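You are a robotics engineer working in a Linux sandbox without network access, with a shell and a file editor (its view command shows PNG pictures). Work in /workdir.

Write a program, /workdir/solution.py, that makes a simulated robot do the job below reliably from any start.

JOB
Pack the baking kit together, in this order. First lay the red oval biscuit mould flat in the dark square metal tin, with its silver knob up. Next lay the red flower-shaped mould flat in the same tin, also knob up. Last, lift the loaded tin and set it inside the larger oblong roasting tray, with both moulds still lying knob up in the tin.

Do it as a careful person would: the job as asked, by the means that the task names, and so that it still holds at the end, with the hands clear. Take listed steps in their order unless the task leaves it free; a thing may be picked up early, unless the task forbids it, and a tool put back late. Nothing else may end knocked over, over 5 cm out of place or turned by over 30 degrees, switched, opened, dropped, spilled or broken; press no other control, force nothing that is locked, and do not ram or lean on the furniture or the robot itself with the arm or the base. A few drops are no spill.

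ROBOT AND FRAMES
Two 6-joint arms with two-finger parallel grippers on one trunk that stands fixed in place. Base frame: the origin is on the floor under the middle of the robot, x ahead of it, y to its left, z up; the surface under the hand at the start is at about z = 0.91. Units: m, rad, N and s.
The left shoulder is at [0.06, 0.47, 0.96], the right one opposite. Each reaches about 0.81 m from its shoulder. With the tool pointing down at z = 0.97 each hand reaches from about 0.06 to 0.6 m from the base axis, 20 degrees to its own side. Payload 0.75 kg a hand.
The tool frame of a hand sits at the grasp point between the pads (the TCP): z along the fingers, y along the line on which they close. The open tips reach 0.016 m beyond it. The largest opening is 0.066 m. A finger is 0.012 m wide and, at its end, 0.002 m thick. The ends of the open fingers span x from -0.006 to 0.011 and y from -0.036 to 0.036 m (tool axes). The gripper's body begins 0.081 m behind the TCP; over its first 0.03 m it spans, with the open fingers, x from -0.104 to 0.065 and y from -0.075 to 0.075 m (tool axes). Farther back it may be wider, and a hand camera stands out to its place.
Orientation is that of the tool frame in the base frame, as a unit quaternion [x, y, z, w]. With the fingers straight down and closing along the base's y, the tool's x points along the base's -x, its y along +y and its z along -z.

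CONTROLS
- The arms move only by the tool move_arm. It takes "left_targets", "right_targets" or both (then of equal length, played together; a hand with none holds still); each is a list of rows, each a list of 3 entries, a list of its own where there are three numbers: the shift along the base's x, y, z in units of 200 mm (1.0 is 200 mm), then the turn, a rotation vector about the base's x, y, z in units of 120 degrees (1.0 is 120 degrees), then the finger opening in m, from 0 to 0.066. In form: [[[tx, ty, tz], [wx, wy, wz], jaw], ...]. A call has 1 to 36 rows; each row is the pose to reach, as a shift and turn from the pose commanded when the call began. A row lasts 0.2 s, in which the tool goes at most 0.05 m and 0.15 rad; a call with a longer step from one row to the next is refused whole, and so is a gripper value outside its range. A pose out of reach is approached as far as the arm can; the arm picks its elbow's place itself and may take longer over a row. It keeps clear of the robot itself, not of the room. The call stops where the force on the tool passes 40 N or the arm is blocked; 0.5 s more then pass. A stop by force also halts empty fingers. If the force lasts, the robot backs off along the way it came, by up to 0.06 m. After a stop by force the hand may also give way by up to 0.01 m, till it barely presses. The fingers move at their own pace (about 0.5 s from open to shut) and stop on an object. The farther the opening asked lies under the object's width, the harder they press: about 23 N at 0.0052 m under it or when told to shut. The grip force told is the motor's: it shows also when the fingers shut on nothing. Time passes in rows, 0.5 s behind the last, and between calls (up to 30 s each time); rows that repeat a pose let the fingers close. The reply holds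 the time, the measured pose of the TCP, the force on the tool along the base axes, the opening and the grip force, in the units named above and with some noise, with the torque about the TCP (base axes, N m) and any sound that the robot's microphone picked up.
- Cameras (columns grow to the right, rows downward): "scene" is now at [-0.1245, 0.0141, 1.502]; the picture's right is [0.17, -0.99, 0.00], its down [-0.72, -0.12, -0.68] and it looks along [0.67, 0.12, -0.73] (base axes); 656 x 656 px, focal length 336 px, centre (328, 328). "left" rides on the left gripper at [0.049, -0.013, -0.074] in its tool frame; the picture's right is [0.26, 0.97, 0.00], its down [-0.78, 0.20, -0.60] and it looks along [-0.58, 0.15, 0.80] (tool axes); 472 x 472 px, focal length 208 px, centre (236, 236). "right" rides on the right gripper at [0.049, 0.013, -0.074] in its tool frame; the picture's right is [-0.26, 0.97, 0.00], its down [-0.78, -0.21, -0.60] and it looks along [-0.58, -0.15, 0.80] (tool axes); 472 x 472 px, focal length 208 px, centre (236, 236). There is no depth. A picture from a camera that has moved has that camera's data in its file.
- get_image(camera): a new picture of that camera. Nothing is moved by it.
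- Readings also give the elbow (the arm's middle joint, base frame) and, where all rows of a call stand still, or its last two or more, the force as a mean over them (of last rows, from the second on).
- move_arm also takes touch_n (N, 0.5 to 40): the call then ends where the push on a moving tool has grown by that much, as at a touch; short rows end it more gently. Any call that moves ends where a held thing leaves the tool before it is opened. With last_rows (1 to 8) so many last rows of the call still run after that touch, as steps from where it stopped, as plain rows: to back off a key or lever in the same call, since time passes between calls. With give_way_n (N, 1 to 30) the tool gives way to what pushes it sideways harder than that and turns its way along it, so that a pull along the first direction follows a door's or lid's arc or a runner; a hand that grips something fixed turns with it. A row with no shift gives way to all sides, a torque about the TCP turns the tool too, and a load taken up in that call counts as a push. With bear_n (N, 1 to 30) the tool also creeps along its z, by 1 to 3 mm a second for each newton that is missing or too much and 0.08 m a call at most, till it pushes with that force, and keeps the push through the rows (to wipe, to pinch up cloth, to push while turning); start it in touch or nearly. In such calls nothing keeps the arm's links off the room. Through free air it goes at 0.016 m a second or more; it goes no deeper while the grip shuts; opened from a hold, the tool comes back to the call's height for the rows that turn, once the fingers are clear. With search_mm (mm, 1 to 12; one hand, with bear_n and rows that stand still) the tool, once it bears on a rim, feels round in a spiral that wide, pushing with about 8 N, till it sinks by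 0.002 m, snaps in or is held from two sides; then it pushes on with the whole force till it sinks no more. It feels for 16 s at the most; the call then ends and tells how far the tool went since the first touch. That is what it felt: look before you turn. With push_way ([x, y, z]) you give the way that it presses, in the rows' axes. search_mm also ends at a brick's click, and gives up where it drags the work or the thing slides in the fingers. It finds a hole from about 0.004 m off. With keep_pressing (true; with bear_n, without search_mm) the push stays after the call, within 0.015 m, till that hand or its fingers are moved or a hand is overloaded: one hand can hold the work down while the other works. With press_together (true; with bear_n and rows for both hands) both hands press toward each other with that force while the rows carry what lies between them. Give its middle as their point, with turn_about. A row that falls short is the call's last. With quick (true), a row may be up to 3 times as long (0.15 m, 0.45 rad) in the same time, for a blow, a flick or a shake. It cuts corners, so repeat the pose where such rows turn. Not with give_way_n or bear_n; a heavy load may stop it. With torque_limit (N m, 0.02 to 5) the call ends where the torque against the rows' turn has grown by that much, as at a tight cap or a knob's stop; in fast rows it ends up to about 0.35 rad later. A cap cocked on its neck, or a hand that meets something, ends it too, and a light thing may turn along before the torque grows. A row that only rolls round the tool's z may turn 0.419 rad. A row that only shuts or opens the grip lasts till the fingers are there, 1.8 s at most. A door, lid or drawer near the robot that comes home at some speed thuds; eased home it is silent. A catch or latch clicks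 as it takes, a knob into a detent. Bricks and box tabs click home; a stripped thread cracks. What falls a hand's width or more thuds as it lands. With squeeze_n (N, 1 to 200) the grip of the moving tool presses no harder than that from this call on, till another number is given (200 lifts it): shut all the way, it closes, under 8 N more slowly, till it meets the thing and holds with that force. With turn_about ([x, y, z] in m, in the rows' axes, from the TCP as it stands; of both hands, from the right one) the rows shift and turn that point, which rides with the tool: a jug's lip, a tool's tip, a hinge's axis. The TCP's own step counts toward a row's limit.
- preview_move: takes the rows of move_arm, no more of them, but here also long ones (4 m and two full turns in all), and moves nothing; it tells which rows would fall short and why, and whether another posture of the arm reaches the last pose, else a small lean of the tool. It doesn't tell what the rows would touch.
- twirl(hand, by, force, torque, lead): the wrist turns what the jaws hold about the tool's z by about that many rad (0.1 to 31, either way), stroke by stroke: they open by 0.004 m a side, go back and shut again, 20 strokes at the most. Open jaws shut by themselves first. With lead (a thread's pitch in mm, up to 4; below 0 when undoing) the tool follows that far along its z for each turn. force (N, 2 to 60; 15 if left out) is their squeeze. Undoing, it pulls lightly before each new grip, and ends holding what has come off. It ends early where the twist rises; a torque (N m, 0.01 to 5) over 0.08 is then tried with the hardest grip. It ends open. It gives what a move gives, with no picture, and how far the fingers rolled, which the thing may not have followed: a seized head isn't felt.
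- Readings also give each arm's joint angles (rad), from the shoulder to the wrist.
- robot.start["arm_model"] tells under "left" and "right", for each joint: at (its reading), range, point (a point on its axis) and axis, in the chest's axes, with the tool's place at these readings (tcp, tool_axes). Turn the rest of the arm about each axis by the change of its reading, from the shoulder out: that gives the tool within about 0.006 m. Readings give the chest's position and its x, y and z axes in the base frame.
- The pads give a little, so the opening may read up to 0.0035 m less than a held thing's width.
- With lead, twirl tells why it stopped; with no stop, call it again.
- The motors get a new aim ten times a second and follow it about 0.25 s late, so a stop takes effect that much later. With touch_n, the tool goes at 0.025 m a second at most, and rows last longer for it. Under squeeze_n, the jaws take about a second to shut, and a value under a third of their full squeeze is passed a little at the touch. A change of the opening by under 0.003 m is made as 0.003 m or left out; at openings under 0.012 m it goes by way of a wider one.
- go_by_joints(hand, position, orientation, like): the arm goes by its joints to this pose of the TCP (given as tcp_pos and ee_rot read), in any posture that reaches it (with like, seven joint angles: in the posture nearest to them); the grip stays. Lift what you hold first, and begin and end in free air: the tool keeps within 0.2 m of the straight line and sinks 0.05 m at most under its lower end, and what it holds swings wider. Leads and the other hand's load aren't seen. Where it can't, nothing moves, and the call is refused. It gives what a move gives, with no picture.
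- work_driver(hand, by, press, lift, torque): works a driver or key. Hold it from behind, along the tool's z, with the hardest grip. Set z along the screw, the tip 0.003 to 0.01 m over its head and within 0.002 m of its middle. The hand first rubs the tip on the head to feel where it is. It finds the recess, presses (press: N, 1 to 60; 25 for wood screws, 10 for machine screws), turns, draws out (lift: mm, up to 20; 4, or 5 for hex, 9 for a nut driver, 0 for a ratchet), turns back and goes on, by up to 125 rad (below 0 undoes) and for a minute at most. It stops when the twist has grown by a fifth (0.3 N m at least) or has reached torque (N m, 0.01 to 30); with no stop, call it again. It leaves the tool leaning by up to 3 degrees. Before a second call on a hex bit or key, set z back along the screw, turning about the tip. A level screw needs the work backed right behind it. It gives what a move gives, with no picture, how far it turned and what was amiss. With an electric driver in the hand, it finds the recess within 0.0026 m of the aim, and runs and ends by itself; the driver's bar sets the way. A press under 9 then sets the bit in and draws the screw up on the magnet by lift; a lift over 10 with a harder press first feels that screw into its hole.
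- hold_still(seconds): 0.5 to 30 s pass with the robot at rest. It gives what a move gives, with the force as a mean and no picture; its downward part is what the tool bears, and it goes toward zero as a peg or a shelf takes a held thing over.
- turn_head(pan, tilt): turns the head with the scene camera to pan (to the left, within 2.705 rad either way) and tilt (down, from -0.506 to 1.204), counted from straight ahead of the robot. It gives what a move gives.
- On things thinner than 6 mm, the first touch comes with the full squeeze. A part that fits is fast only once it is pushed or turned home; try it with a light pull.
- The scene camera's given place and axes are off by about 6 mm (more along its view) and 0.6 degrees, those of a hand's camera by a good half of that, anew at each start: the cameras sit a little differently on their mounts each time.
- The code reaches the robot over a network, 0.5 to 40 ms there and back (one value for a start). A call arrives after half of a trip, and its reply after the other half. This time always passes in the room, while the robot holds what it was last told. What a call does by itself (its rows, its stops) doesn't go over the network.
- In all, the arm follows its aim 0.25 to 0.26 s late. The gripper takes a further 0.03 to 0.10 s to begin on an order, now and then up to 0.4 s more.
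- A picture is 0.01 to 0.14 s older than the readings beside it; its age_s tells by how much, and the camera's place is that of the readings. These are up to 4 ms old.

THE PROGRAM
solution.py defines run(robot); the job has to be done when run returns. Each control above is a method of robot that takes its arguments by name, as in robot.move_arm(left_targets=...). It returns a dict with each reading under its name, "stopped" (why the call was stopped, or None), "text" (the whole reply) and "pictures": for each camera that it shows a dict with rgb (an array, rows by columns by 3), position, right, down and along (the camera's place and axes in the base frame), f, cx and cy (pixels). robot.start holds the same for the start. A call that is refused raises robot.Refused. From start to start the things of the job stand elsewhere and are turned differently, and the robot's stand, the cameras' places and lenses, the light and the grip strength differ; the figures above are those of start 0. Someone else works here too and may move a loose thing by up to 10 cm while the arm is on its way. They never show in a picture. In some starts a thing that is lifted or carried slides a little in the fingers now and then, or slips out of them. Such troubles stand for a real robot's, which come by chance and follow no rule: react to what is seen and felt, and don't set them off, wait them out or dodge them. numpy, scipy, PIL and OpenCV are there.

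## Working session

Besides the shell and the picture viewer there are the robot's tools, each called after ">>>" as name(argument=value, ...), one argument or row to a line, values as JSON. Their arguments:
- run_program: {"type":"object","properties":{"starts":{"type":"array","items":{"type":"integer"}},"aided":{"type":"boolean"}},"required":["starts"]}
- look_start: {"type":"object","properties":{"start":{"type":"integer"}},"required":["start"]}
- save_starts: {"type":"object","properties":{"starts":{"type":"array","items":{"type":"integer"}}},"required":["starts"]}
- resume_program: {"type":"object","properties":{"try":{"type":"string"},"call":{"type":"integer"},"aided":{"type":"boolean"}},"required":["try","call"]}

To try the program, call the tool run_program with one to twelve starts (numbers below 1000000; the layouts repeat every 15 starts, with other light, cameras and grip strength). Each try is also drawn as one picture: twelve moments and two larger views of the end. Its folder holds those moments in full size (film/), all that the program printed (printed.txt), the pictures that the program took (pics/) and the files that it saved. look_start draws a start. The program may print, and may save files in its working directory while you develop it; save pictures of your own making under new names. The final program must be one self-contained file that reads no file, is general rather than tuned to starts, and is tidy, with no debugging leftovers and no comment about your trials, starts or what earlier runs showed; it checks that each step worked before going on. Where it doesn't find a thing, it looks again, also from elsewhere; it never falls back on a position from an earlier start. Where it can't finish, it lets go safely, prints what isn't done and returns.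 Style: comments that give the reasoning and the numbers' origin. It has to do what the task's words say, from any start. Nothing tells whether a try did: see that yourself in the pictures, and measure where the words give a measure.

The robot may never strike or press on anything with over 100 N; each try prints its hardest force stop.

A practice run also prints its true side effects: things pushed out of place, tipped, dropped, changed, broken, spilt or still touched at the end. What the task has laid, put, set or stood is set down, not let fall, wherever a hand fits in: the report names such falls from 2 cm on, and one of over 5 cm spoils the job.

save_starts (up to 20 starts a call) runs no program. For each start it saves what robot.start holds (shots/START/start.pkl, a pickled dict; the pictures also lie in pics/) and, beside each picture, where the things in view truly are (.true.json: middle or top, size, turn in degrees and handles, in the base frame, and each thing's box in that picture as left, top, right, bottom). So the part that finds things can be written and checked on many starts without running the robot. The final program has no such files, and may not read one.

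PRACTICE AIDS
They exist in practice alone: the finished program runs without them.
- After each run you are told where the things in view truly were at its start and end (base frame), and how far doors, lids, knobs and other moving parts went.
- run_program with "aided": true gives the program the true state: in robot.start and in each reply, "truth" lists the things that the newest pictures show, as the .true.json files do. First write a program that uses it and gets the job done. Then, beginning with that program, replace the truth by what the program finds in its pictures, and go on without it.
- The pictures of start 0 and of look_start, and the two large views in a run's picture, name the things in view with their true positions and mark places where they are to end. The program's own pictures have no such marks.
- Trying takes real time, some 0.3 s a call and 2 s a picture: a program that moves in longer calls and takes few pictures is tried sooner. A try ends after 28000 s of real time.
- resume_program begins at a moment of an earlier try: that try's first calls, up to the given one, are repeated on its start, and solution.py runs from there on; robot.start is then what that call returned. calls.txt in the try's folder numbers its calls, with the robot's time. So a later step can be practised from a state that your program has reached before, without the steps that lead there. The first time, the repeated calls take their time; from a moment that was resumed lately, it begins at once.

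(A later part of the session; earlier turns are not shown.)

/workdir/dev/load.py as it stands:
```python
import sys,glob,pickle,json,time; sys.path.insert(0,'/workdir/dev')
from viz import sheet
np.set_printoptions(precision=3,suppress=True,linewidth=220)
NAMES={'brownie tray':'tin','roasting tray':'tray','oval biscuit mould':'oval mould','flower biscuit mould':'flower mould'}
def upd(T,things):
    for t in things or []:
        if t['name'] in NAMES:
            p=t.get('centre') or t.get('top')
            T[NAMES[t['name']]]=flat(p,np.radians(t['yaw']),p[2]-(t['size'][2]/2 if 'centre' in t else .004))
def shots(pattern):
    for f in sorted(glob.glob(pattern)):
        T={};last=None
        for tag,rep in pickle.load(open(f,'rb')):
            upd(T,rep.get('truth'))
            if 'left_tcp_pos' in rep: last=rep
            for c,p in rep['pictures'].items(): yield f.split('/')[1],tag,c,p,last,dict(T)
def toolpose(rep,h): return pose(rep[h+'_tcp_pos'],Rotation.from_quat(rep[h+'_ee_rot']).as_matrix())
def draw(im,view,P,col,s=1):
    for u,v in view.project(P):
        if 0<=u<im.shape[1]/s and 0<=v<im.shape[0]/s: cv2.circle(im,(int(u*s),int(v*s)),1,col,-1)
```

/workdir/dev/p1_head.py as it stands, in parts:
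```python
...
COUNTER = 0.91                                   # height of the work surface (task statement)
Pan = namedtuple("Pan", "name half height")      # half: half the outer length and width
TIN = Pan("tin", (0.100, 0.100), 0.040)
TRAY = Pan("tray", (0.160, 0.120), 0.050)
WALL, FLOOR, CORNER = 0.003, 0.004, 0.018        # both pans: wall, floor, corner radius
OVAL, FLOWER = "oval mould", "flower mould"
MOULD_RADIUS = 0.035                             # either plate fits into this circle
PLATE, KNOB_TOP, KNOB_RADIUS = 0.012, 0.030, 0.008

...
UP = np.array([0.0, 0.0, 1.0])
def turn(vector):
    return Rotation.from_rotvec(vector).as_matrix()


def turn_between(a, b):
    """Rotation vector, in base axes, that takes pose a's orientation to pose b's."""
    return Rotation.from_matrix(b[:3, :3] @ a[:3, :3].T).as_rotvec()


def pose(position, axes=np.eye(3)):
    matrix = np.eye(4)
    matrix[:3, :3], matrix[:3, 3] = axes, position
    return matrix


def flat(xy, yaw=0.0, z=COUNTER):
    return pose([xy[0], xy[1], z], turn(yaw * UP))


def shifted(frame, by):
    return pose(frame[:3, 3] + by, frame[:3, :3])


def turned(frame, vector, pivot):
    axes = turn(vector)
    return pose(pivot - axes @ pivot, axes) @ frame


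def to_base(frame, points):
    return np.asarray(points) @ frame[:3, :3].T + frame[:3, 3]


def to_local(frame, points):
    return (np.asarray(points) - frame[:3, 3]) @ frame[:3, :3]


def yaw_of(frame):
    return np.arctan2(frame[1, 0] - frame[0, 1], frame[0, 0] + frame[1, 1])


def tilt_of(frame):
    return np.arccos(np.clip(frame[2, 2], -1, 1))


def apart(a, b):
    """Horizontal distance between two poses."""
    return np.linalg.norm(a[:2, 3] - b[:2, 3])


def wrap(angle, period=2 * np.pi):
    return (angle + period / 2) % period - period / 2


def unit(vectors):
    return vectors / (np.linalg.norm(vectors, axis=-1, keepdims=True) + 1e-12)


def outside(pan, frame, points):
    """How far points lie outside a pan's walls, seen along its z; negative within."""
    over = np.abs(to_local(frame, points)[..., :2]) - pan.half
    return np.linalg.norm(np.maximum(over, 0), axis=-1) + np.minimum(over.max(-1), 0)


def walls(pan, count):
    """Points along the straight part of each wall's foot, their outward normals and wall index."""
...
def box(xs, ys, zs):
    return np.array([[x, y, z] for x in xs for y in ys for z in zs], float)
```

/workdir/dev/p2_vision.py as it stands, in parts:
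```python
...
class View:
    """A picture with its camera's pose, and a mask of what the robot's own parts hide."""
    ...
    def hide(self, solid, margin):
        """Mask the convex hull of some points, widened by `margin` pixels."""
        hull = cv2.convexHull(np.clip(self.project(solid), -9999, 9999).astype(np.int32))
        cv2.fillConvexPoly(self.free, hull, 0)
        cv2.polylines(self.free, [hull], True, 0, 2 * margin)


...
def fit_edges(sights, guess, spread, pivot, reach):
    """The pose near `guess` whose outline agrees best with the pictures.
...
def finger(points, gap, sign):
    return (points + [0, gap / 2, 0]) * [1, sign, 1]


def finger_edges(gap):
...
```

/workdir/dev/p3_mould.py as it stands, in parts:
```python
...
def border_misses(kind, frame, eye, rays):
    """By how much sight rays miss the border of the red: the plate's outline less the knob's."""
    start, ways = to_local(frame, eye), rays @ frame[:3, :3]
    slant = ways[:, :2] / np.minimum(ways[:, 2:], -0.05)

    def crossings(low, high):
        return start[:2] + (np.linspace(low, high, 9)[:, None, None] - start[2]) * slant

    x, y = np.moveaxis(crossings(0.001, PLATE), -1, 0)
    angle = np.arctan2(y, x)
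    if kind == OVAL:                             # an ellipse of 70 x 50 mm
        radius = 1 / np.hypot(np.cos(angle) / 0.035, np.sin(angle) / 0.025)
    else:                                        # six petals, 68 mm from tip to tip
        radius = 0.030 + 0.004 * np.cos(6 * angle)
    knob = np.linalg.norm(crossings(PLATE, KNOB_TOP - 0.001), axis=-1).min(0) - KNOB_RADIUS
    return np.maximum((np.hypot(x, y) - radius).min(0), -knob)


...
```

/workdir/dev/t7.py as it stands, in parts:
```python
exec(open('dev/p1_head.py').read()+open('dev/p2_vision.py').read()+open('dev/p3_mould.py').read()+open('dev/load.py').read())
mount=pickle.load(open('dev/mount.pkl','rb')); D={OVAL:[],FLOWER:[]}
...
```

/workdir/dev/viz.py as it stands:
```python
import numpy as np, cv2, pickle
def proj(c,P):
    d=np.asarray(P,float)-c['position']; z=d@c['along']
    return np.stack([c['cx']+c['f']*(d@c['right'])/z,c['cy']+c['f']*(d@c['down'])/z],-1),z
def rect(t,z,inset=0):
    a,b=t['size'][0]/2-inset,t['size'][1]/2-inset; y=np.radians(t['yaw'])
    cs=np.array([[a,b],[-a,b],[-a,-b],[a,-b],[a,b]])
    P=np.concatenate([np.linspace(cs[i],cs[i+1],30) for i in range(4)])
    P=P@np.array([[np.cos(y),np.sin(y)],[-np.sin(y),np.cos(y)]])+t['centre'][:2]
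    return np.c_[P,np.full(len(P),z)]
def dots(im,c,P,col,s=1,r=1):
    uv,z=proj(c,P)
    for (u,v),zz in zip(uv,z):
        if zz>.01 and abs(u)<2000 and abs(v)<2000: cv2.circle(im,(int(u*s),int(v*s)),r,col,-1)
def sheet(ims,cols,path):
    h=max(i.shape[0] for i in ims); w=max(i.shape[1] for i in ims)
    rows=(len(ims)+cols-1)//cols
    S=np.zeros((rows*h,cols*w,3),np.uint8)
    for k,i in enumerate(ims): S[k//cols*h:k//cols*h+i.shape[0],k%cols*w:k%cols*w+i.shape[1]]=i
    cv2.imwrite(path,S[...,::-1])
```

```bash
cd /workdir; python3 - <<'E'
s=open('dev/p3_mould.py').read()
s=s.replace("np.cos(angle) / 0.035, np.sin(angle) / 0.025)","np.cos(angle) / 0.0354, np.sin(angle) / 0.0255)").replace("0.030 + 0.004 * np.cos","0.0298 + 0.0035 * np.cos").replace("KNOB_TOP - 0.001)","KNOB_TOP)").replace("70 x 50 mm","71 x 51 mm").replace("68 mm from","67 mm from")
open('dev/p3_mould.py','w').write(s)
s=open('dev/p1_head.py').read()
s=s.replace("0.012, 0.030, 0.008","0.013, 0.030, 0.008")
open('dev/p1_head.py','w').write(s)
E
cat > dev/p4_arm.py <<'E'
# ---------------------------------------------------------------------------------------------
# The arms
# ---------------------------------------------------------------------------------------------
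UPPER_ARM, FOREARM, HAND = 0.306, 0.300, 0.200   # link lengths of the robot's arm model
REACH = 0.595                                    # shoulder to wrist, 11 mm short of stretched
OPEN = 0.066
# The rest of the hand, in the tool frame: finger rail, camera, and the bracket on its back.
RAIL = box((-0.025, 0.040), (-0.075, 0.075), (-0.081, -0.111))
CAMERA = np.vstack([box([0.057], (-0.025, 0.025), [-0.067]), box([0.066], (-0.025, 0.025), [-0.082])])
BRACKET = box((-0.104, 0.0), (-0.03, 0.03), (-0.081, -0.14))


class Setback(Exception):
    """A step went otherwise than planned; look again before going on."""


def tool_axes(heading, lean):
    """Fingers down, camera looking along `heading`, finger tips swung that way by `lean`."""
    return turn(heading * UP) @ turn([0, -lean, 0]) @ np.diag([-1.0, 1.0, -1.0])


def heading_of(tool):
    return np.arctan2(-tool[0, 1], tool[1, 1])


def tips_at(point, axes):
    return pose(point - axes @ TIP, axes)


class Arm:
    def __init__(self, robot, name, readings):
        self.robot, self.name, self.readings = robot, name, readings
        self.shoulder = np.add(readings["chest position"], robot.start["arm_model"][name]["point"][1])
        self.side = np.sign(self.shoulder[1])
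        self.jaw = OPEN
        self.mount = None                        # the camera's error on its mount, once measured

    @property
    def tool(self):
        return pose(self.readings[self.name + "_tcp_pos"],
                    Rotation.from_quat(self.readings[self.name + "_ee_rot"]).as_matrix())

    @property
    def gap(self):
        return self.readings[self.name + "_finger_gap"]

    def bearing(self, point):
        return np.arctan2(point[1] - self.shoulder[1], point[0] - self.shoulder[0])

    def swivel(self, tool):
        """How far the hand is turned about the vertical from the way that the arm points."""
        return wrap(heading_of(tool) - self.bearing(tool[:3, 3] - HAND * tool[:3, 2]))

    def stretch(self, tool):
        """Distance from shoulder to wrist for a tool pose; infinite if the wrist can't do it."""
        x, y, z = tool[:3, 3] - HAND * tool[:3, 2] - self.shoulder
        out = np.hypot(x, y)
        length = np.hypot(out, z)
        if out < 0.12 or length > UPPER_ARM + FOREARM or abs(self.swivel(tool)) > 2.2:
            return np.inf
        rise = np.arctan2(z, out) - np.arccos((length ** 2 + FOREARM ** 2 - UPPER_ARM ** 2)
                                              / (2 * length * FOREARM))
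        forearm = np.array([x / out * np.cos(rise), y / out * np.cos(rise), np.sin(rise)])
        # The wrist is singular when straight and has its stop at 2.2 rad.
        return length if 0.2 < np.arccos(forearm @ tool[:3, 2]) < 2.08 else np.inf

    def within_reach(self, tool):
        """The pose, drawn in towards the shoulder as far as needed (for poses in free air)."""
        wrist = tool[:3, 3] - HAND * tool[:3, 2] - self.shoulder
        excess = np.hypot(*wrist[:2]) - np.sqrt((REACH - 0.005) ** 2 - wrist[2] ** 2)
        return shifted(tool, -max(excess, 0) * unit(wrist * [1, 1, 0]))

    def send(self, rows):
        reply = self.robot.move_arm(**{self.name + "_targets": rows})
        self.readings.update(reply)
        if reply["stopped"]:
            raise Setback(f"the {self.name} arm stopped: {reply['stopped']}")

    def way(self, start, goal, share):
        """A pose on the straight way between two; it turns the way that the wrist can follow."""
        yaw = heading_of(goal) - heading_of(start)
        swing = self.swivel(goal) - self.swivel(start)
        yaw = swing + wrap(yaw - swing)
        rest = turn_between(start, turned(goal, -yaw * UP, goal[:3, 3]))
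        return pose(start[:3, 3] + share * (goal[:3, 3] - start[:3, 3]),
                    turn(share * yaw * UP) @ turn(share * rest) @ start[:3, :3])

    def move(self, goal, speed=0.15):
        """Go to a tool pose with a soft start and end, at a mean speed in m/s (0.15 at most).

        The rows are counted from the measured pose, so each call also makes up for what the
        soft joints lagged behind in the one before.
        """
        start = self.tool
        middle = self.way(start, goal, 0.5)
        angle = 2 * np.linalg.norm(turn_between(start, middle))
        # The eased rows peak at 1.5 times their mean step, and must stay under 0.05 m, 0.15 rad.
        count = int(max(np.linalg.norm(goal[:3, 3] - start[:3, 3]) / (0.2 * speed),
                        angle / min(0.09, speed), 1)) + 1
        if count > 36 or angle > 2.5:
            self.move(middle, speed)
            self.move(goal, speed)
            return
        rows = []
        for t in np.arange(1, count + 1) / count:
            step = self.way(start, goal, t * t * (3 - 2 * t))
            rows.append([((step[:3, 3] - start[:3, 3]) / 0.2).tolist(),
                         (turn_between(start, step) / np.radians(120)).tolist(), self.jaw])
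        self.send(rows)

    def move_exactly(self, goal, speed=0.05, within=0.002):
        """Move, then work off what friction has left (a turn of 1 degree counts as 1.7 mm)."""
        for _ in range(5):
            self.move(goal, speed)
            miss = np.linalg.norm(self.tool[:3, 3] - goal[:3, 3])
            if max(miss, 0.1 * np.linalg.norm(turn_between(self.tool, goal))) < within:
                break
        if miss > within + 0.008:
            raise Setback(f"the {self.name} hand stays {1000 * miss:.0f} mm off its aim")

    def set_jaw(self, opening):
        self.jaw = opening
        self.send([[[0, 0, 0], [0, 0, 0], opening]] * 4)    # the jaws may begin 0.5 s late

    def park(self):
        """Rise clear, then rest beside the shoulder, out of the scene camera's way."""
        rest = pose(self.shoulder + [0.20, 0.12 * self.side, 0.16], tool_axes(0, 0))
        if np.linalg.norm(self.tool[:3, 3] - rest[:3, 3]) > 0.03:
            self.rise()
            self.move(rest)

    def rise(self):
        """Bring the finger tips some 4 cm over the highest rim."""
        missing = COUNTER + 0.11 - self.tool[2, 3]
        if missing > 0.01:
            self.move(self.within_reach(shifted(self.tool, missing * UP)), 0.08)

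    def picture(self):
        return self.robot.get_image(camera=self.name)["pictures"][self.name]

    def measure_mount(self):
        """Find the camera's error on its mount (up to 8 mm) from where it sees the fingers.

        A finger's edge vanishes before a background of its own shade, so the hand turns
        to other backgrounds until the whole outline has shown.
        """
        self.jaw, sights, fits = OPEN, [], []
        for heading in (0.0, 0.5, -0.6, 1.0):
            self.move(pose(self.tool[:3, 3], tool_axes(heading * self.side, 0)))
            picture = self.picture()
            view = View(picture, np.linalg.inv(self.tool) @ View(picture).camera)
            sights.append((view, finger_edges(self.gap)))
            fits.append(fit_edges(sights[-1:], np.eye(4), [0.004] * 3 + [0.005] * 3, view.eye, 6))
            if fits[-1].support.min() > 0.8:
                break
        self.mount = np.linalg.inv(max(fits, key=lambda fit: fit.support.min()).pose)

    def look(self):
        """The hand camera's view. What is found in it is right relative to the tool's reading."""
        picture, tool = self.picture(), self.tool
        view = View(picture, tool @ self.mount @ np.linalg.inv(tool) @ View(picture).camera)
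        for sign in (1, -1):
            view.hide(to_base(tool, finger(FINGER, self.gap, sign)), 3)
        return view

    def hide_in(self, view):
        """Mask this arm in the scene camera's view."""
        tool, elbow = self.tool, np.array(self.readings[self.name + "_elbow"])
        for part in (RAIL, BRACKET, CAMERA, finger(FINGER, self.gap, 1), finger(FINGER, self.gap, -1)):
            view.hide(to_base(tool, part), 7)
        joints = [self.shoulder, elbow, *to_base(tool, [[0, 0, -HAND], [0, 0, -0.13]])]
        thickness = box(*[(-0.03, 0.03)] * 3)
        for a, b in zip(joints, joints[1:]):
            view.hide(np.vstack([a + thickness, b + thickness]), 7)


E
cat > dev/p5_plan.py <<'E'
# ---------------------------------------------------------------------------------------------
# Planning: which hand, which grip, and where to
# ---------------------------------------------------------------------------------------------
KNOB_JAW, WALL_JAW = 0.044, 0.030                # openings that leave 14 mm on either side
TIN_LIFT = TRAY.height + 0.022                   # clears the tray's rim even if the tin sags
FACE_SLOPE = 0.10                                # the fingers' inner faces part by this angle
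TinPlan = namedtuple("TinPlan", "arm grip goal into_tray")     # grip: tool pose in the tin's frame


def hand_points(gap):
    """Points along those edges of the hand that come lowest."""
    pairs = [(CAMERA[0], CAMERA[1]), (CAMERA[2], CAMERA[3]), (RAIL[4], RAIL[6]),
             (RAIL[0], RAIL[4]), (RAIL[2], RAIL[6])]
    for sign in (1, -1):
        for x in (-0.022, 0.020):
            pairs.append(finger(np.array([TIP, [x, 0.030, -0.042]]), gap, sign))
    return np.vstack([np.linspace(a, b, 9) for a, b in pairs])


def hand_is_clear(tool, gap, pans):
    """Whether the hand keeps 12 mm beside or 6 mm above the walls of these (pan, pose)."""
    points = to_base(tool, hand_points(gap))
    return not any(np.any((np.abs(outside(pan, frame, points)) < 0.012)
                          & (to_local(frame, points)[:, 2] < pan.height + 0.006))
                   for pan, frame in pans)


def effort(arm, tool, lift=0.0):
    """Cost of working at a pose and `lift` above it. It climbs over the last 5 cm of reach."""
    stretch = max(arm.stretch(tool), arm.stretch(shifted(tool, lift * UP)))
    if stretch > REACH:
        return np.inf
    return 3 * max(0.0, 1 - (REACH - stretch) / 0.05) ** 2 + 0.15 * arm.swivel(tool) ** 2


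def knob_grip(mould, heading, lean):
    """Tool pose with the finger tips on a mould's knob, 7 mm over its plate.

    A knob that is ahead of the tips would be squeezed out, one that is behind them is still
    between the leaning fingers, so the tips go a little past its axis.
    """
    swing = unit(np.cross(UP, mould[:3, 2])) * tilt_of(mould)
    past = 0.005 * np.sin(lean) * np.array([np.cos(heading), np.sin(heading), 0])
    return tips_at(to_base(mould, (PLATE + 0.007) * UP) + past, turn(swing) @ tool_axes(heading, lean))


def best_knob_grip(arm, mould, lean, pans):
    """(cost, heading) of the best way to have this hand on a mould's knob at this lean."""
    options = [(np.inf, 0.0)]
    for swivel in (0, 0.35, -0.35, 0.7, -0.7, 1.1, -1.1, 1.5, -1.5):
        heading = arm.bearing(mould[:3, 3]) + swivel
        tool = knob_grip(mould, heading, lean)
        cost = effort(arm, tool, 0.025)
        if cost < np.inf and hand_is_clear(tool, KNOB_JAW, pans):
            options.append((cost, heading))
    return min(options)


def plan_mould(arms, mould, goals, pans):
    """The best (arm, heading, lean, goal) to take a mould to one of the goals, or None.

    At a lean of 0.55 no part of the hand reaches past the mould into what stands behind it,
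    while the camera still clears the rims. More lean gives more reach.
    """
    best, least = None, np.inf
    for arm in arms:
        for lean in (0.55, 0.4, 0.65, 0.25, 0.75, 0.85, 0.95):
            cost, heading = best_knob_grip(arm, mould, lean, pans)
            for goal in goals if cost < np.inf else []:
                total = (cost + best_knob_grip(arm, goal, lean, pans)[0]
                         + 6 * abs(lean - 0.55) + 2 * apart(mould, goal))
                if total < least:
                    best, least = (arm, heading, lean, goal), total
    return best


def places_in_tin(tin, other):
    """The roomiest places for a mould in the tin, given the other mould if that is in it.

    Two moulds on a diagonal, 36 mm off the middle either way, have 26 mm to spare all round,
    and keep the tin balanced.
    """
    if other is None:
        spots = box((-0.036, 0.036), (-0.036, 0.036), [FLOOR])
    else:
        spots = box(np.linspace(-0.054, 0.054, 19), np.linspace(-0.054, 0.054, 19), [FLOOR])
        room = np.minimum(TIN.half[0] - WALL - np.abs(spots[:, :2]).max(1) - MOULD_RADIUS,
                          np.linalg.norm((spots - to_local(tin, other[:3, 3]))[:, :2], axis=1)
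                          - 2 * MOULD_RADIUS)
        spots = spots[[np.argmax(room)]]
    return [tin @ pose(spot) for spot in spots]


def wall_grip(wall, way, lean):
    """Tool pose, in the tin's frame, that pinches the middle of a wall and looks along it.

    The tin's weight is borne between the finger tips and the rim, so the tips go 29 mm deep.
    The hand tilts outward till the inner finger lies flat on the wall; else the tin would sag
    by that angle.
    """
    axes = turn([0, FACE_SLOPE, 0]) @ tool_axes(way * np.pi / 2, lean)
    return flat([0, 0], wall * np.pi / 2, 0) @ tips_at([TIN.half[0] - WALL / 2, 0, 0.011], axes)


# Beyond a lean of 0.52 the hand's camera would come down on the rims.
WALL_GRIPS = {(wall, way, lean): wall_grip(wall, way, lean)
              for wall in range(4) for way in (1, -1) for lean in (0.1, 0.25, 0.4, 0.52)}


def tin_grip_costs(arms, tin, tray, wanted=None):
    """Cost of each (arm, grip key) with which the tin can be lifted from a pose or set there."""
    costs = {}
    for arm in arms:
        for key, grip in WALL_GRIPS.items():
            if wanted is None or (arm, key) in wanted:
                cost = effort(arm, tin @ grip, COUNTER + TIN_LIFT - tin[2, 3]) + key[2] ** 2
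                if cost < np.inf and hand_is_clear(tin @ grip, WALL_JAW, [(TRAY, tray)]):
                    costs[arm, key] = cost
    return costs


def tray_seats(arms, tray):
    """For each (arm, grip key), the (cost, tin pose) with which it can set the tin in the tray.

    There are just 17 mm beside the tin, but 57 mm before and behind it. So the gripped wall has
    to face one of the tray's ends; the finger outside it takes up 35 mm there.
    """
    seats = {}
    for arm in arms:
        for key, grip in WALL_GRIPS.items():
            for end in (0, np.pi):
                for towards, extra in ((-0.015, 0.0), (0.0, 0.2), (0.01, 0.6)):
                    goal = tray @ flat([0, 0], end, FLOOR) @ flat([towards, 0], -key[0] * np.pi / 2, 0)
                    cost = effort(arm, goal @ grip, TIN_LIFT - FLOOR) + extra
                    if cost < np.inf:
                        seats.setdefault((arm, key), []).append((cost, goal))
    return seats


def plan_tin(arms, tin, tray, loads, stops):
    """The next move of the tin: into the tray or, where no one grip reaches from here to there
    with ease, to one of the free `stops` on the counter from which another grip does."""
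    def turning(arm, key, start, goal):
        return 0.3 * abs(arm.swivel(goal @ WALL_GRIPS[key]) - arm.swivel(start @ WALL_GRIPS[key]))

    def into_tray(start, lifts):
        return min(((lifts[arm, key] + cost + turning(arm, key, start, goal),
                     TinPlan(arm, WALL_GRIPS[key], goal, True))
                    for arm, key in lifts for cost, goal in seats.get((arm, key), [])),
                   key=lambda option: option[0], default=(np.inf, None))

    seats = tray_seats(arms, tray)
    lifts = {(arm, key): cost for (arm, key), cost in tin_grip_costs(arms, tin, tray).items()
             if all(apart(load, tin @ WALL_GRIPS[key]) > MOULD_RADIUS + WALL_JAW / 2 for load in loads)}
    least, best = into_tray(tin, lifts)
    for stop in sorted(stops, key=lambda stop: apart(stop, tin)):
        detour = 1.5 + 3 * apart(stop, tin)
        if detour + min(lifts.values(), default=np.inf) >= least:
            break
        onward = into_tray(stop, tin_grip_costs(arms, stop, tray, seats))[0]
        if detour + onward < least:
            for (arm, key), cost in tin_grip_costs(arms, stop, tray, lifts).items():
                cost = 0.5 * (cost + lifts[arm, key]) + turning(arm, key, tin, stop) + detour + onward
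                if cost < least:
                    least, best = cost, TinPlan(arm, WALL_GRIPS[key], stop, False)
    plan_tin.cost = least  # DEV
    return best


E
cat > dev/t8.py <<'E'
exec(''.join(open(f).read() for f in sorted(__import__('glob').glob('dev/p[1-5]_*.py')))+open('dev/load.py').read())
class R: pass
r=R(); r.start=pickle.load(open('shots/0/start.pkl','rb')); arms=[Arm(r,n,dict(r.start)) for n in('right','left')]
def stops(tray,xmin):
    out=[]
    for x in np.arange(xmin,.52,.025):
        for y in np.arange(-.3,.3,.025):
            for yaw in np.radians(np.arange(0,90,15)):
                s=flat([x,y],yaw)
                if outside(TRAY,tray,to_base(s,walls(Pan('',(.1,.1),0),8)[0])).min()>.03: out.append(s)
    return out
for s in range(15):
    T={}
    for c in('scene','left','right'): upd(T,json.load(open(f'shots/{s}/pics/000_{c}.true.json'))['things'])
    pans=[(TIN,T['tin']),(TRAY,T['tray'])]; o=''
    for k in (OVAL,FLOWER):
        p=plan_mould(arms,T[k],places_in_tin(T['tin'],None),pans); o+=f'{p[0].name[0]} lean {p[2]} L {p[0].stretch(knob_grip(T[k],p[1],p[2])):.3f}; ' if p else 'NONE; '
    tin=T['tin']; t=time.time()
    for _ in range(3):
        p=plan_tin(arms,tin,T['tray'],[],stops(T['tray'],.32 if s!=2 else .37))
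        if not p: o+='NONE'; break
        a=p.arm; up=lambda F:shifted(F@p.grip,TIN_LIFT*UP)
        o+=f'| {a.name[0]} c{plan_tin.cost:.1f} lean {np.arccos(-p.grip[2,2]):.2f} L {a.stretch(up(tin)):.3f} {a.stretch(up(p.goal)):.3f} sw {a.swivel(up(tin)):.1f} {a.swivel(up(p.goal)):.1f} '+('' if p.into_tray else f'via {p.goal[:2,3]}')
        if p.into_tray: break
        tin=p.goal
    print(s,o,round(time.time()-t,1))
E
python3 dev/t8.py
```

```text
0 r lean 0.85 L 0.552; r lean 0.55 L 0.477; | r c2.5 lean 0.27 L 0.548 0.464 sw -0.9 0.4 via [ 0.32 -0.05]| l c0.1 lean 0.27 L 0.547 0.390 sw -0.3 -0.1  1.0
1 r lean 0.65 L 0.541; r lean 0.55 L 0.423; | r c0.8 lean 0.53 L 0.298 0.548 sw -1.0 -1.0  0.2
2 r lean 0.55 L 0.533; r lean 0.55 L 0.524; | r c3.6 lean 0.14 L 0.555 0.541 sw -1.5 -0.1 via [ 0.37  -0.075]| l c0.9 lean 0.27 L 0.555 0.469 sw -1.0 -1.6  0.6
3 r lean 0.55 L 0.509; r lean 0.55 L 0.441; | r c0.9 lean 0.53 L 0.332 0.559 sw 0.9 0.7  0.2
4 r lean 0.55 L 0.481; r lean 0.55 L 0.428; | r c0.8 lean 0.53 L 0.357 0.558 sw -0.6 0.5  0.2
5 r lean 0.55 L 0.516; r lean 0.55 L 0.472; | r c1.7 lean 0.53 L 0.343 0.571 sw 0.2 -1.1  0.5
6 r lean 0.55 L 0.462; r lean 0.55 L 0.397; | r c2.9 lean 0.14 L 0.467 0.472 sw -0.9 0.4 via [ 0.32  -0.075]| l c0.3 lean 0.41 L 0.538 0.387 sw -0.3 -0.6  0.9
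7 r lean 0.55 L 0.491; r lean 0.55 L 0.408; | r c0.9 lean 0.53 L 0.296 0.559 sw 1.1 1.0  0.2
8 r lean 0.55 L 0.461; r lean 0.55 L 0.430; | r c0.5 lean 0.27 L 0.424 0.557 sw -0.5 0.4  0.2
9 r lean 0.55 L 0.507; r lean 0.55 L 0.438; | r c3.0 lean 0.14 L 0.373 0.438 sw 0.7 0.1 via [ 0.32 -0.15]| l c0.9 lean 0.53 L 0.561 0.361 sw 0.9 0.7  0.7
10 r lean 0.55 L 0.505; r lean 0.55 L 0.423; | r c0.6 lean 0.53 L 0.292 0.544 sw -1.0 -1.0  0.3
11 r lean 0.55 L 0.511; r lean 0.55 L 0.383; | r c4.1 lean 0.53 L 0.337 0.596 sw -0.2 -0.7  0.5
12 r lean 0.55 L 0.509; r lean 0.55 L 0.440; NONE 0.3
13 l lean 0.85 L 0.540; r lean 0.55 L 0.493; | r c2.9 lean 0.53 L 0.402 0.582 sw -0.4 -1.2  0.7
14 r lean 0.55 L 0.513; r lean 0.55 L 0.443; | r c3.9 lean 0.14 L 0.440 0.419 sw 0.0 0.2 via [ 0.32  -0.175]| l c2.3 lean 0.53 L 0.583 0.423 sw 0.9 0.9  0.7
```

```bash
cd /workdir; python3 - <<'E'
s=open('dev/p5_plan.py').read()
s=s[:s.index("# Beyond a lean of 0.52")]
s=s.replace('''TinPlan = namedtuple("TinPlan", "arm grip goal into_tray")     # grip: tool pose in the tin's frame''',
'''Leg = namedtuple("Leg", "arm grip goal")         # grip: tool pose in the tin's frame''')
s=s.replace("last 5 cm","last 4 cm").replace("/ 0.05) ** 2","/ 0.04) ** 2")
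s+='''# Beyond a lean of 0.52 the hand's camera would come down on the rims.
WALL_GRIPS = [(wall, wall_grip(wall, way, lean))
              for wall in range(4) for way in (1, -1) for lean in (0.1, 0.25, 0.4, 0.52)]


def plan_tin(arms, tin, tray, moulds):
    """The legs of the tin's way into the tray, or None if it can't be done.

    With the fingers down an arm reaches only some 0.6 m. If that isn't enough for both ends of
    the way, the tin is passed in mid air to the other hand, which takes the opposite wall.
    """
    lifts, seats = [], []
    for arm in arms:
        for wall, grip in WALL_GRIPS:
            tool, leaning = tin @ grip, np.arccos(-grip[2, 2]) ** 2
            cost = effort(arm, tool, COUNTER + TIN_LIFT - tin[2, 3]) + leaning
            if cost < np.inf and hand_is_clear(tool, WALL_JAW, [(TRAY, tray)]):
                if all(apart(mould, tool) > MOULD_RADIUS + WALL_JAW / 2 for mould in moulds):
                    lifts.append((cost, wall, Leg(arm, grip, tin)))
            # There are just 17 mm beside the tin, but 57 mm before and behind it. So the gripped
            # wall has to face one of the tray's ends; the outer finger takes up 35 mm there.
            for end in (0, np.pi):
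                for towards, extra in ((-0.015, 0.0), (0.0, 0.2), (0.01, 0.6)):
                    seat = tray @ flat([0, 0], end, FLOOR) @ flat([towards, 0], -wall * np.pi / 2, 0)
                    cost = effort(arm, seat @ grip, TIN_LIFT - FLOOR) + leaning + extra
                    if cost < np.inf:
                        seats.append((cost, wall, Leg(arm, grip, seat)))

    def turning(leg, other):
        return 0.3 * abs(leg.arm.swivel(leg.goal @ leg.grip) - leg.arm.swivel(other @ leg.grip))

    def passing(leg):
        efforts = [effort(leg.arm, meeting @ leg.grip, 0.01) for meeting in meetings]
        return np.add(efforts, [turning(leg, meeting) for meeting in meetings])

    meetings = [flat([x, y], yaw, COUNTER + TIN_LIFT) for x in (0.30, 0.36) for y in (-0.06, 0, 0.06)
                for yaw in np.radians(np.arange(0, 360, 15))]
    takings = [passing(seat) for _, _, seat in seats]
    options = []
    for lift_cost, lift_wall, lift in lifts:
        giving = passing(lift)
        for (seat_cost, seat_wall, seat), taking in zip(seats, takings):
            if seat.arm is lift.arm and seat.grip is lift.grip:
                options.append((lift_cost + seat_cost + turning(seat, tin), [seat]))
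            elif seat.arm is not lift.arm and abs(seat_wall - lift_wall) == 2:
                k = np.argmin(giving + taking)
                options.append((lift_cost + seat_cost + giving[k] + taking[k] + 1.0,
                                [Leg(lift.arm, lift.grip, meetings[k]), seat]))
    cost, legs = min(options, key=lambda option: option[0], default=(np.inf, None))
    return legs if cost < np.inf else None


'''
open('dev/p5_plan.py','w').write(s)
s=open('dev/t8.py').read()
s=s[:s.index("    tin=T['tin']; t=")]+'''    tin=T['tin']; t=time.time(); legs=plan_tin(arms,tin,T['tray'],[])
    for p in legs:
        a=p.arm; up=lambda F:flat(F[:2,3],yaw_of(F),COUNTER+TIN_LIFT)@p.grip
        o+=f'| {a.name[0]} lean {np.arccos(-p.grip[2,2]):.2f} L {a.stretch(up(tin)):.3f} {a.stretch(up(p.goal)):.3f} sw {a.swivel(up(tin)):.1f} {a.swivel(up(p.goal)):.1f} '
        tin=p.goal
    o+=f'{time.time()-t:.1f}s '
    for a in np.arange(6)*np.pi/3:
        d=.1*np.array([np.cos(a),np.sin(a),0]); o+=str(len(plan_tin(arms,T['tin'],shifted(T['tray'],d),[]) or []))
    o+=' '
    for a in np.arange(6)*np.pi/3:
        d=.1*np.array([np.cos(a),np.sin(a),0]); o+=str(int(plan_mould(arms,shifted(T[OVAL],d),places_in_tin(T['tin'],None),pans) is not None))
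    print(s,o)
'''
open('dev/t8.py','w').write(s)
E
python3 dev/t8.py
```

```text
0 r lean 0.85 L 0.552; r lean 0.55 L 0.477; | r lean 0.14 L 0.422 0.537 sw 0.7 0.8 | l lean 0.14 L 0.534 0.476 sw -0.3 -0.6 0.6s 222222 011111
1 r lean 0.55 L 0.562; r lean 0.55 L 0.423; | r lean 0.53 L 0.298 0.558 sw -1.0 -1.0 0.6s 222111 110111
2 r lean 0.55 L 0.533; r lean 0.55 L 0.524; | r lean 0.14 L 0.473 0.534 sw 0.5 0.3 | l lean 0.14 L 0.537 0.470 sw -0.8 -1.5 0.6s 222222 111111
3 r lean 0.55 L 0.509; r lean 0.55 L 0.441; | r lean 0.53 L 0.332 0.558 sw 0.9 0.7 0.5s 222111 111011
4 r lean 0.55 L 0.481; r lean 0.55 L 0.428; | r lean 0.53 L 0.357 0.556 sw -0.6 0.5 0.5s 222111 111111
5 r lean 0.55 L 0.516; r lean 0.55 L 0.472; | r lean 0.53 L 0.343 0.569 sw 0.2 -1.1 0.5s 222111 100111
6 r lean 0.55 L 0.462; r lean 0.55 L 0.397; | r lean 0.14 L 0.353 0.534 sw -0.3 0.3 | l lean 0.14 L 0.537 0.435 sw -0.8 -0.5 0.6s 222212 111101
7 r lean 0.55 L 0.491; r lean 0.55 L 0.408; | r lean 0.41 L 0.310 0.562 sw 1.0 0.9 0.6s 222111 111111
8 r lean 0.55 L 0.461; r lean 0.55 L 0.430; | r lean 0.27 L 0.424 0.555 sw -0.5 0.4 0.8s 121111 111101
9 r lean 0.55 L 0.507; r lean 0.55 L 0.438; | r lean 0.14 L 0.373 0.537 sw 0.7 0.8 | l lean 0.14 L 0.534 0.430 sw -0.3 0.5 0.6s 222211 111001
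10 r lean 0.55 L 0.505; r lean 0.55 L 0.423; | r lean 0.41 L 0.309 0.557 sw -0.9 -1.0 0.6s 222111 111111
11 r lean 0.55 L 0.511; r lean 0.55 L 0.383; | r lean 0.14 L 0.419 0.531 sw -0.1 -0.6 | l lean 0.14 L 0.503 0.433 sw 1.2 1.0 0.5s 222111 111011
12 r lean 0.55 L 0.509; r lean 0.55 L 0.440; | r lean 0.14 L 0.349 0.537 sw 0.9 0.8 | l lean 0.14 L 0.534 0.542 sw -0.3 -0.1 0.6s 222112 111111
13 l lean 0.75 L 0.558; r lean 0.55 L 0.493; | r lean 0.14 L 0.483 0.513 sw -0.3 -0.9 | l lean 0.14 L 0.513 0.403 sw 0.9 0.7 0.7s 222211 011011
14 r lean 0.55 L 0.513; r lean 0.55 L 0.443; | r lean 0.14 L 0.375 0.503 sw -1.2 -1.2 | l lean 0.14 L 0.531 0.485 sw 0.6 0.7 0.4s 222212 111111
```

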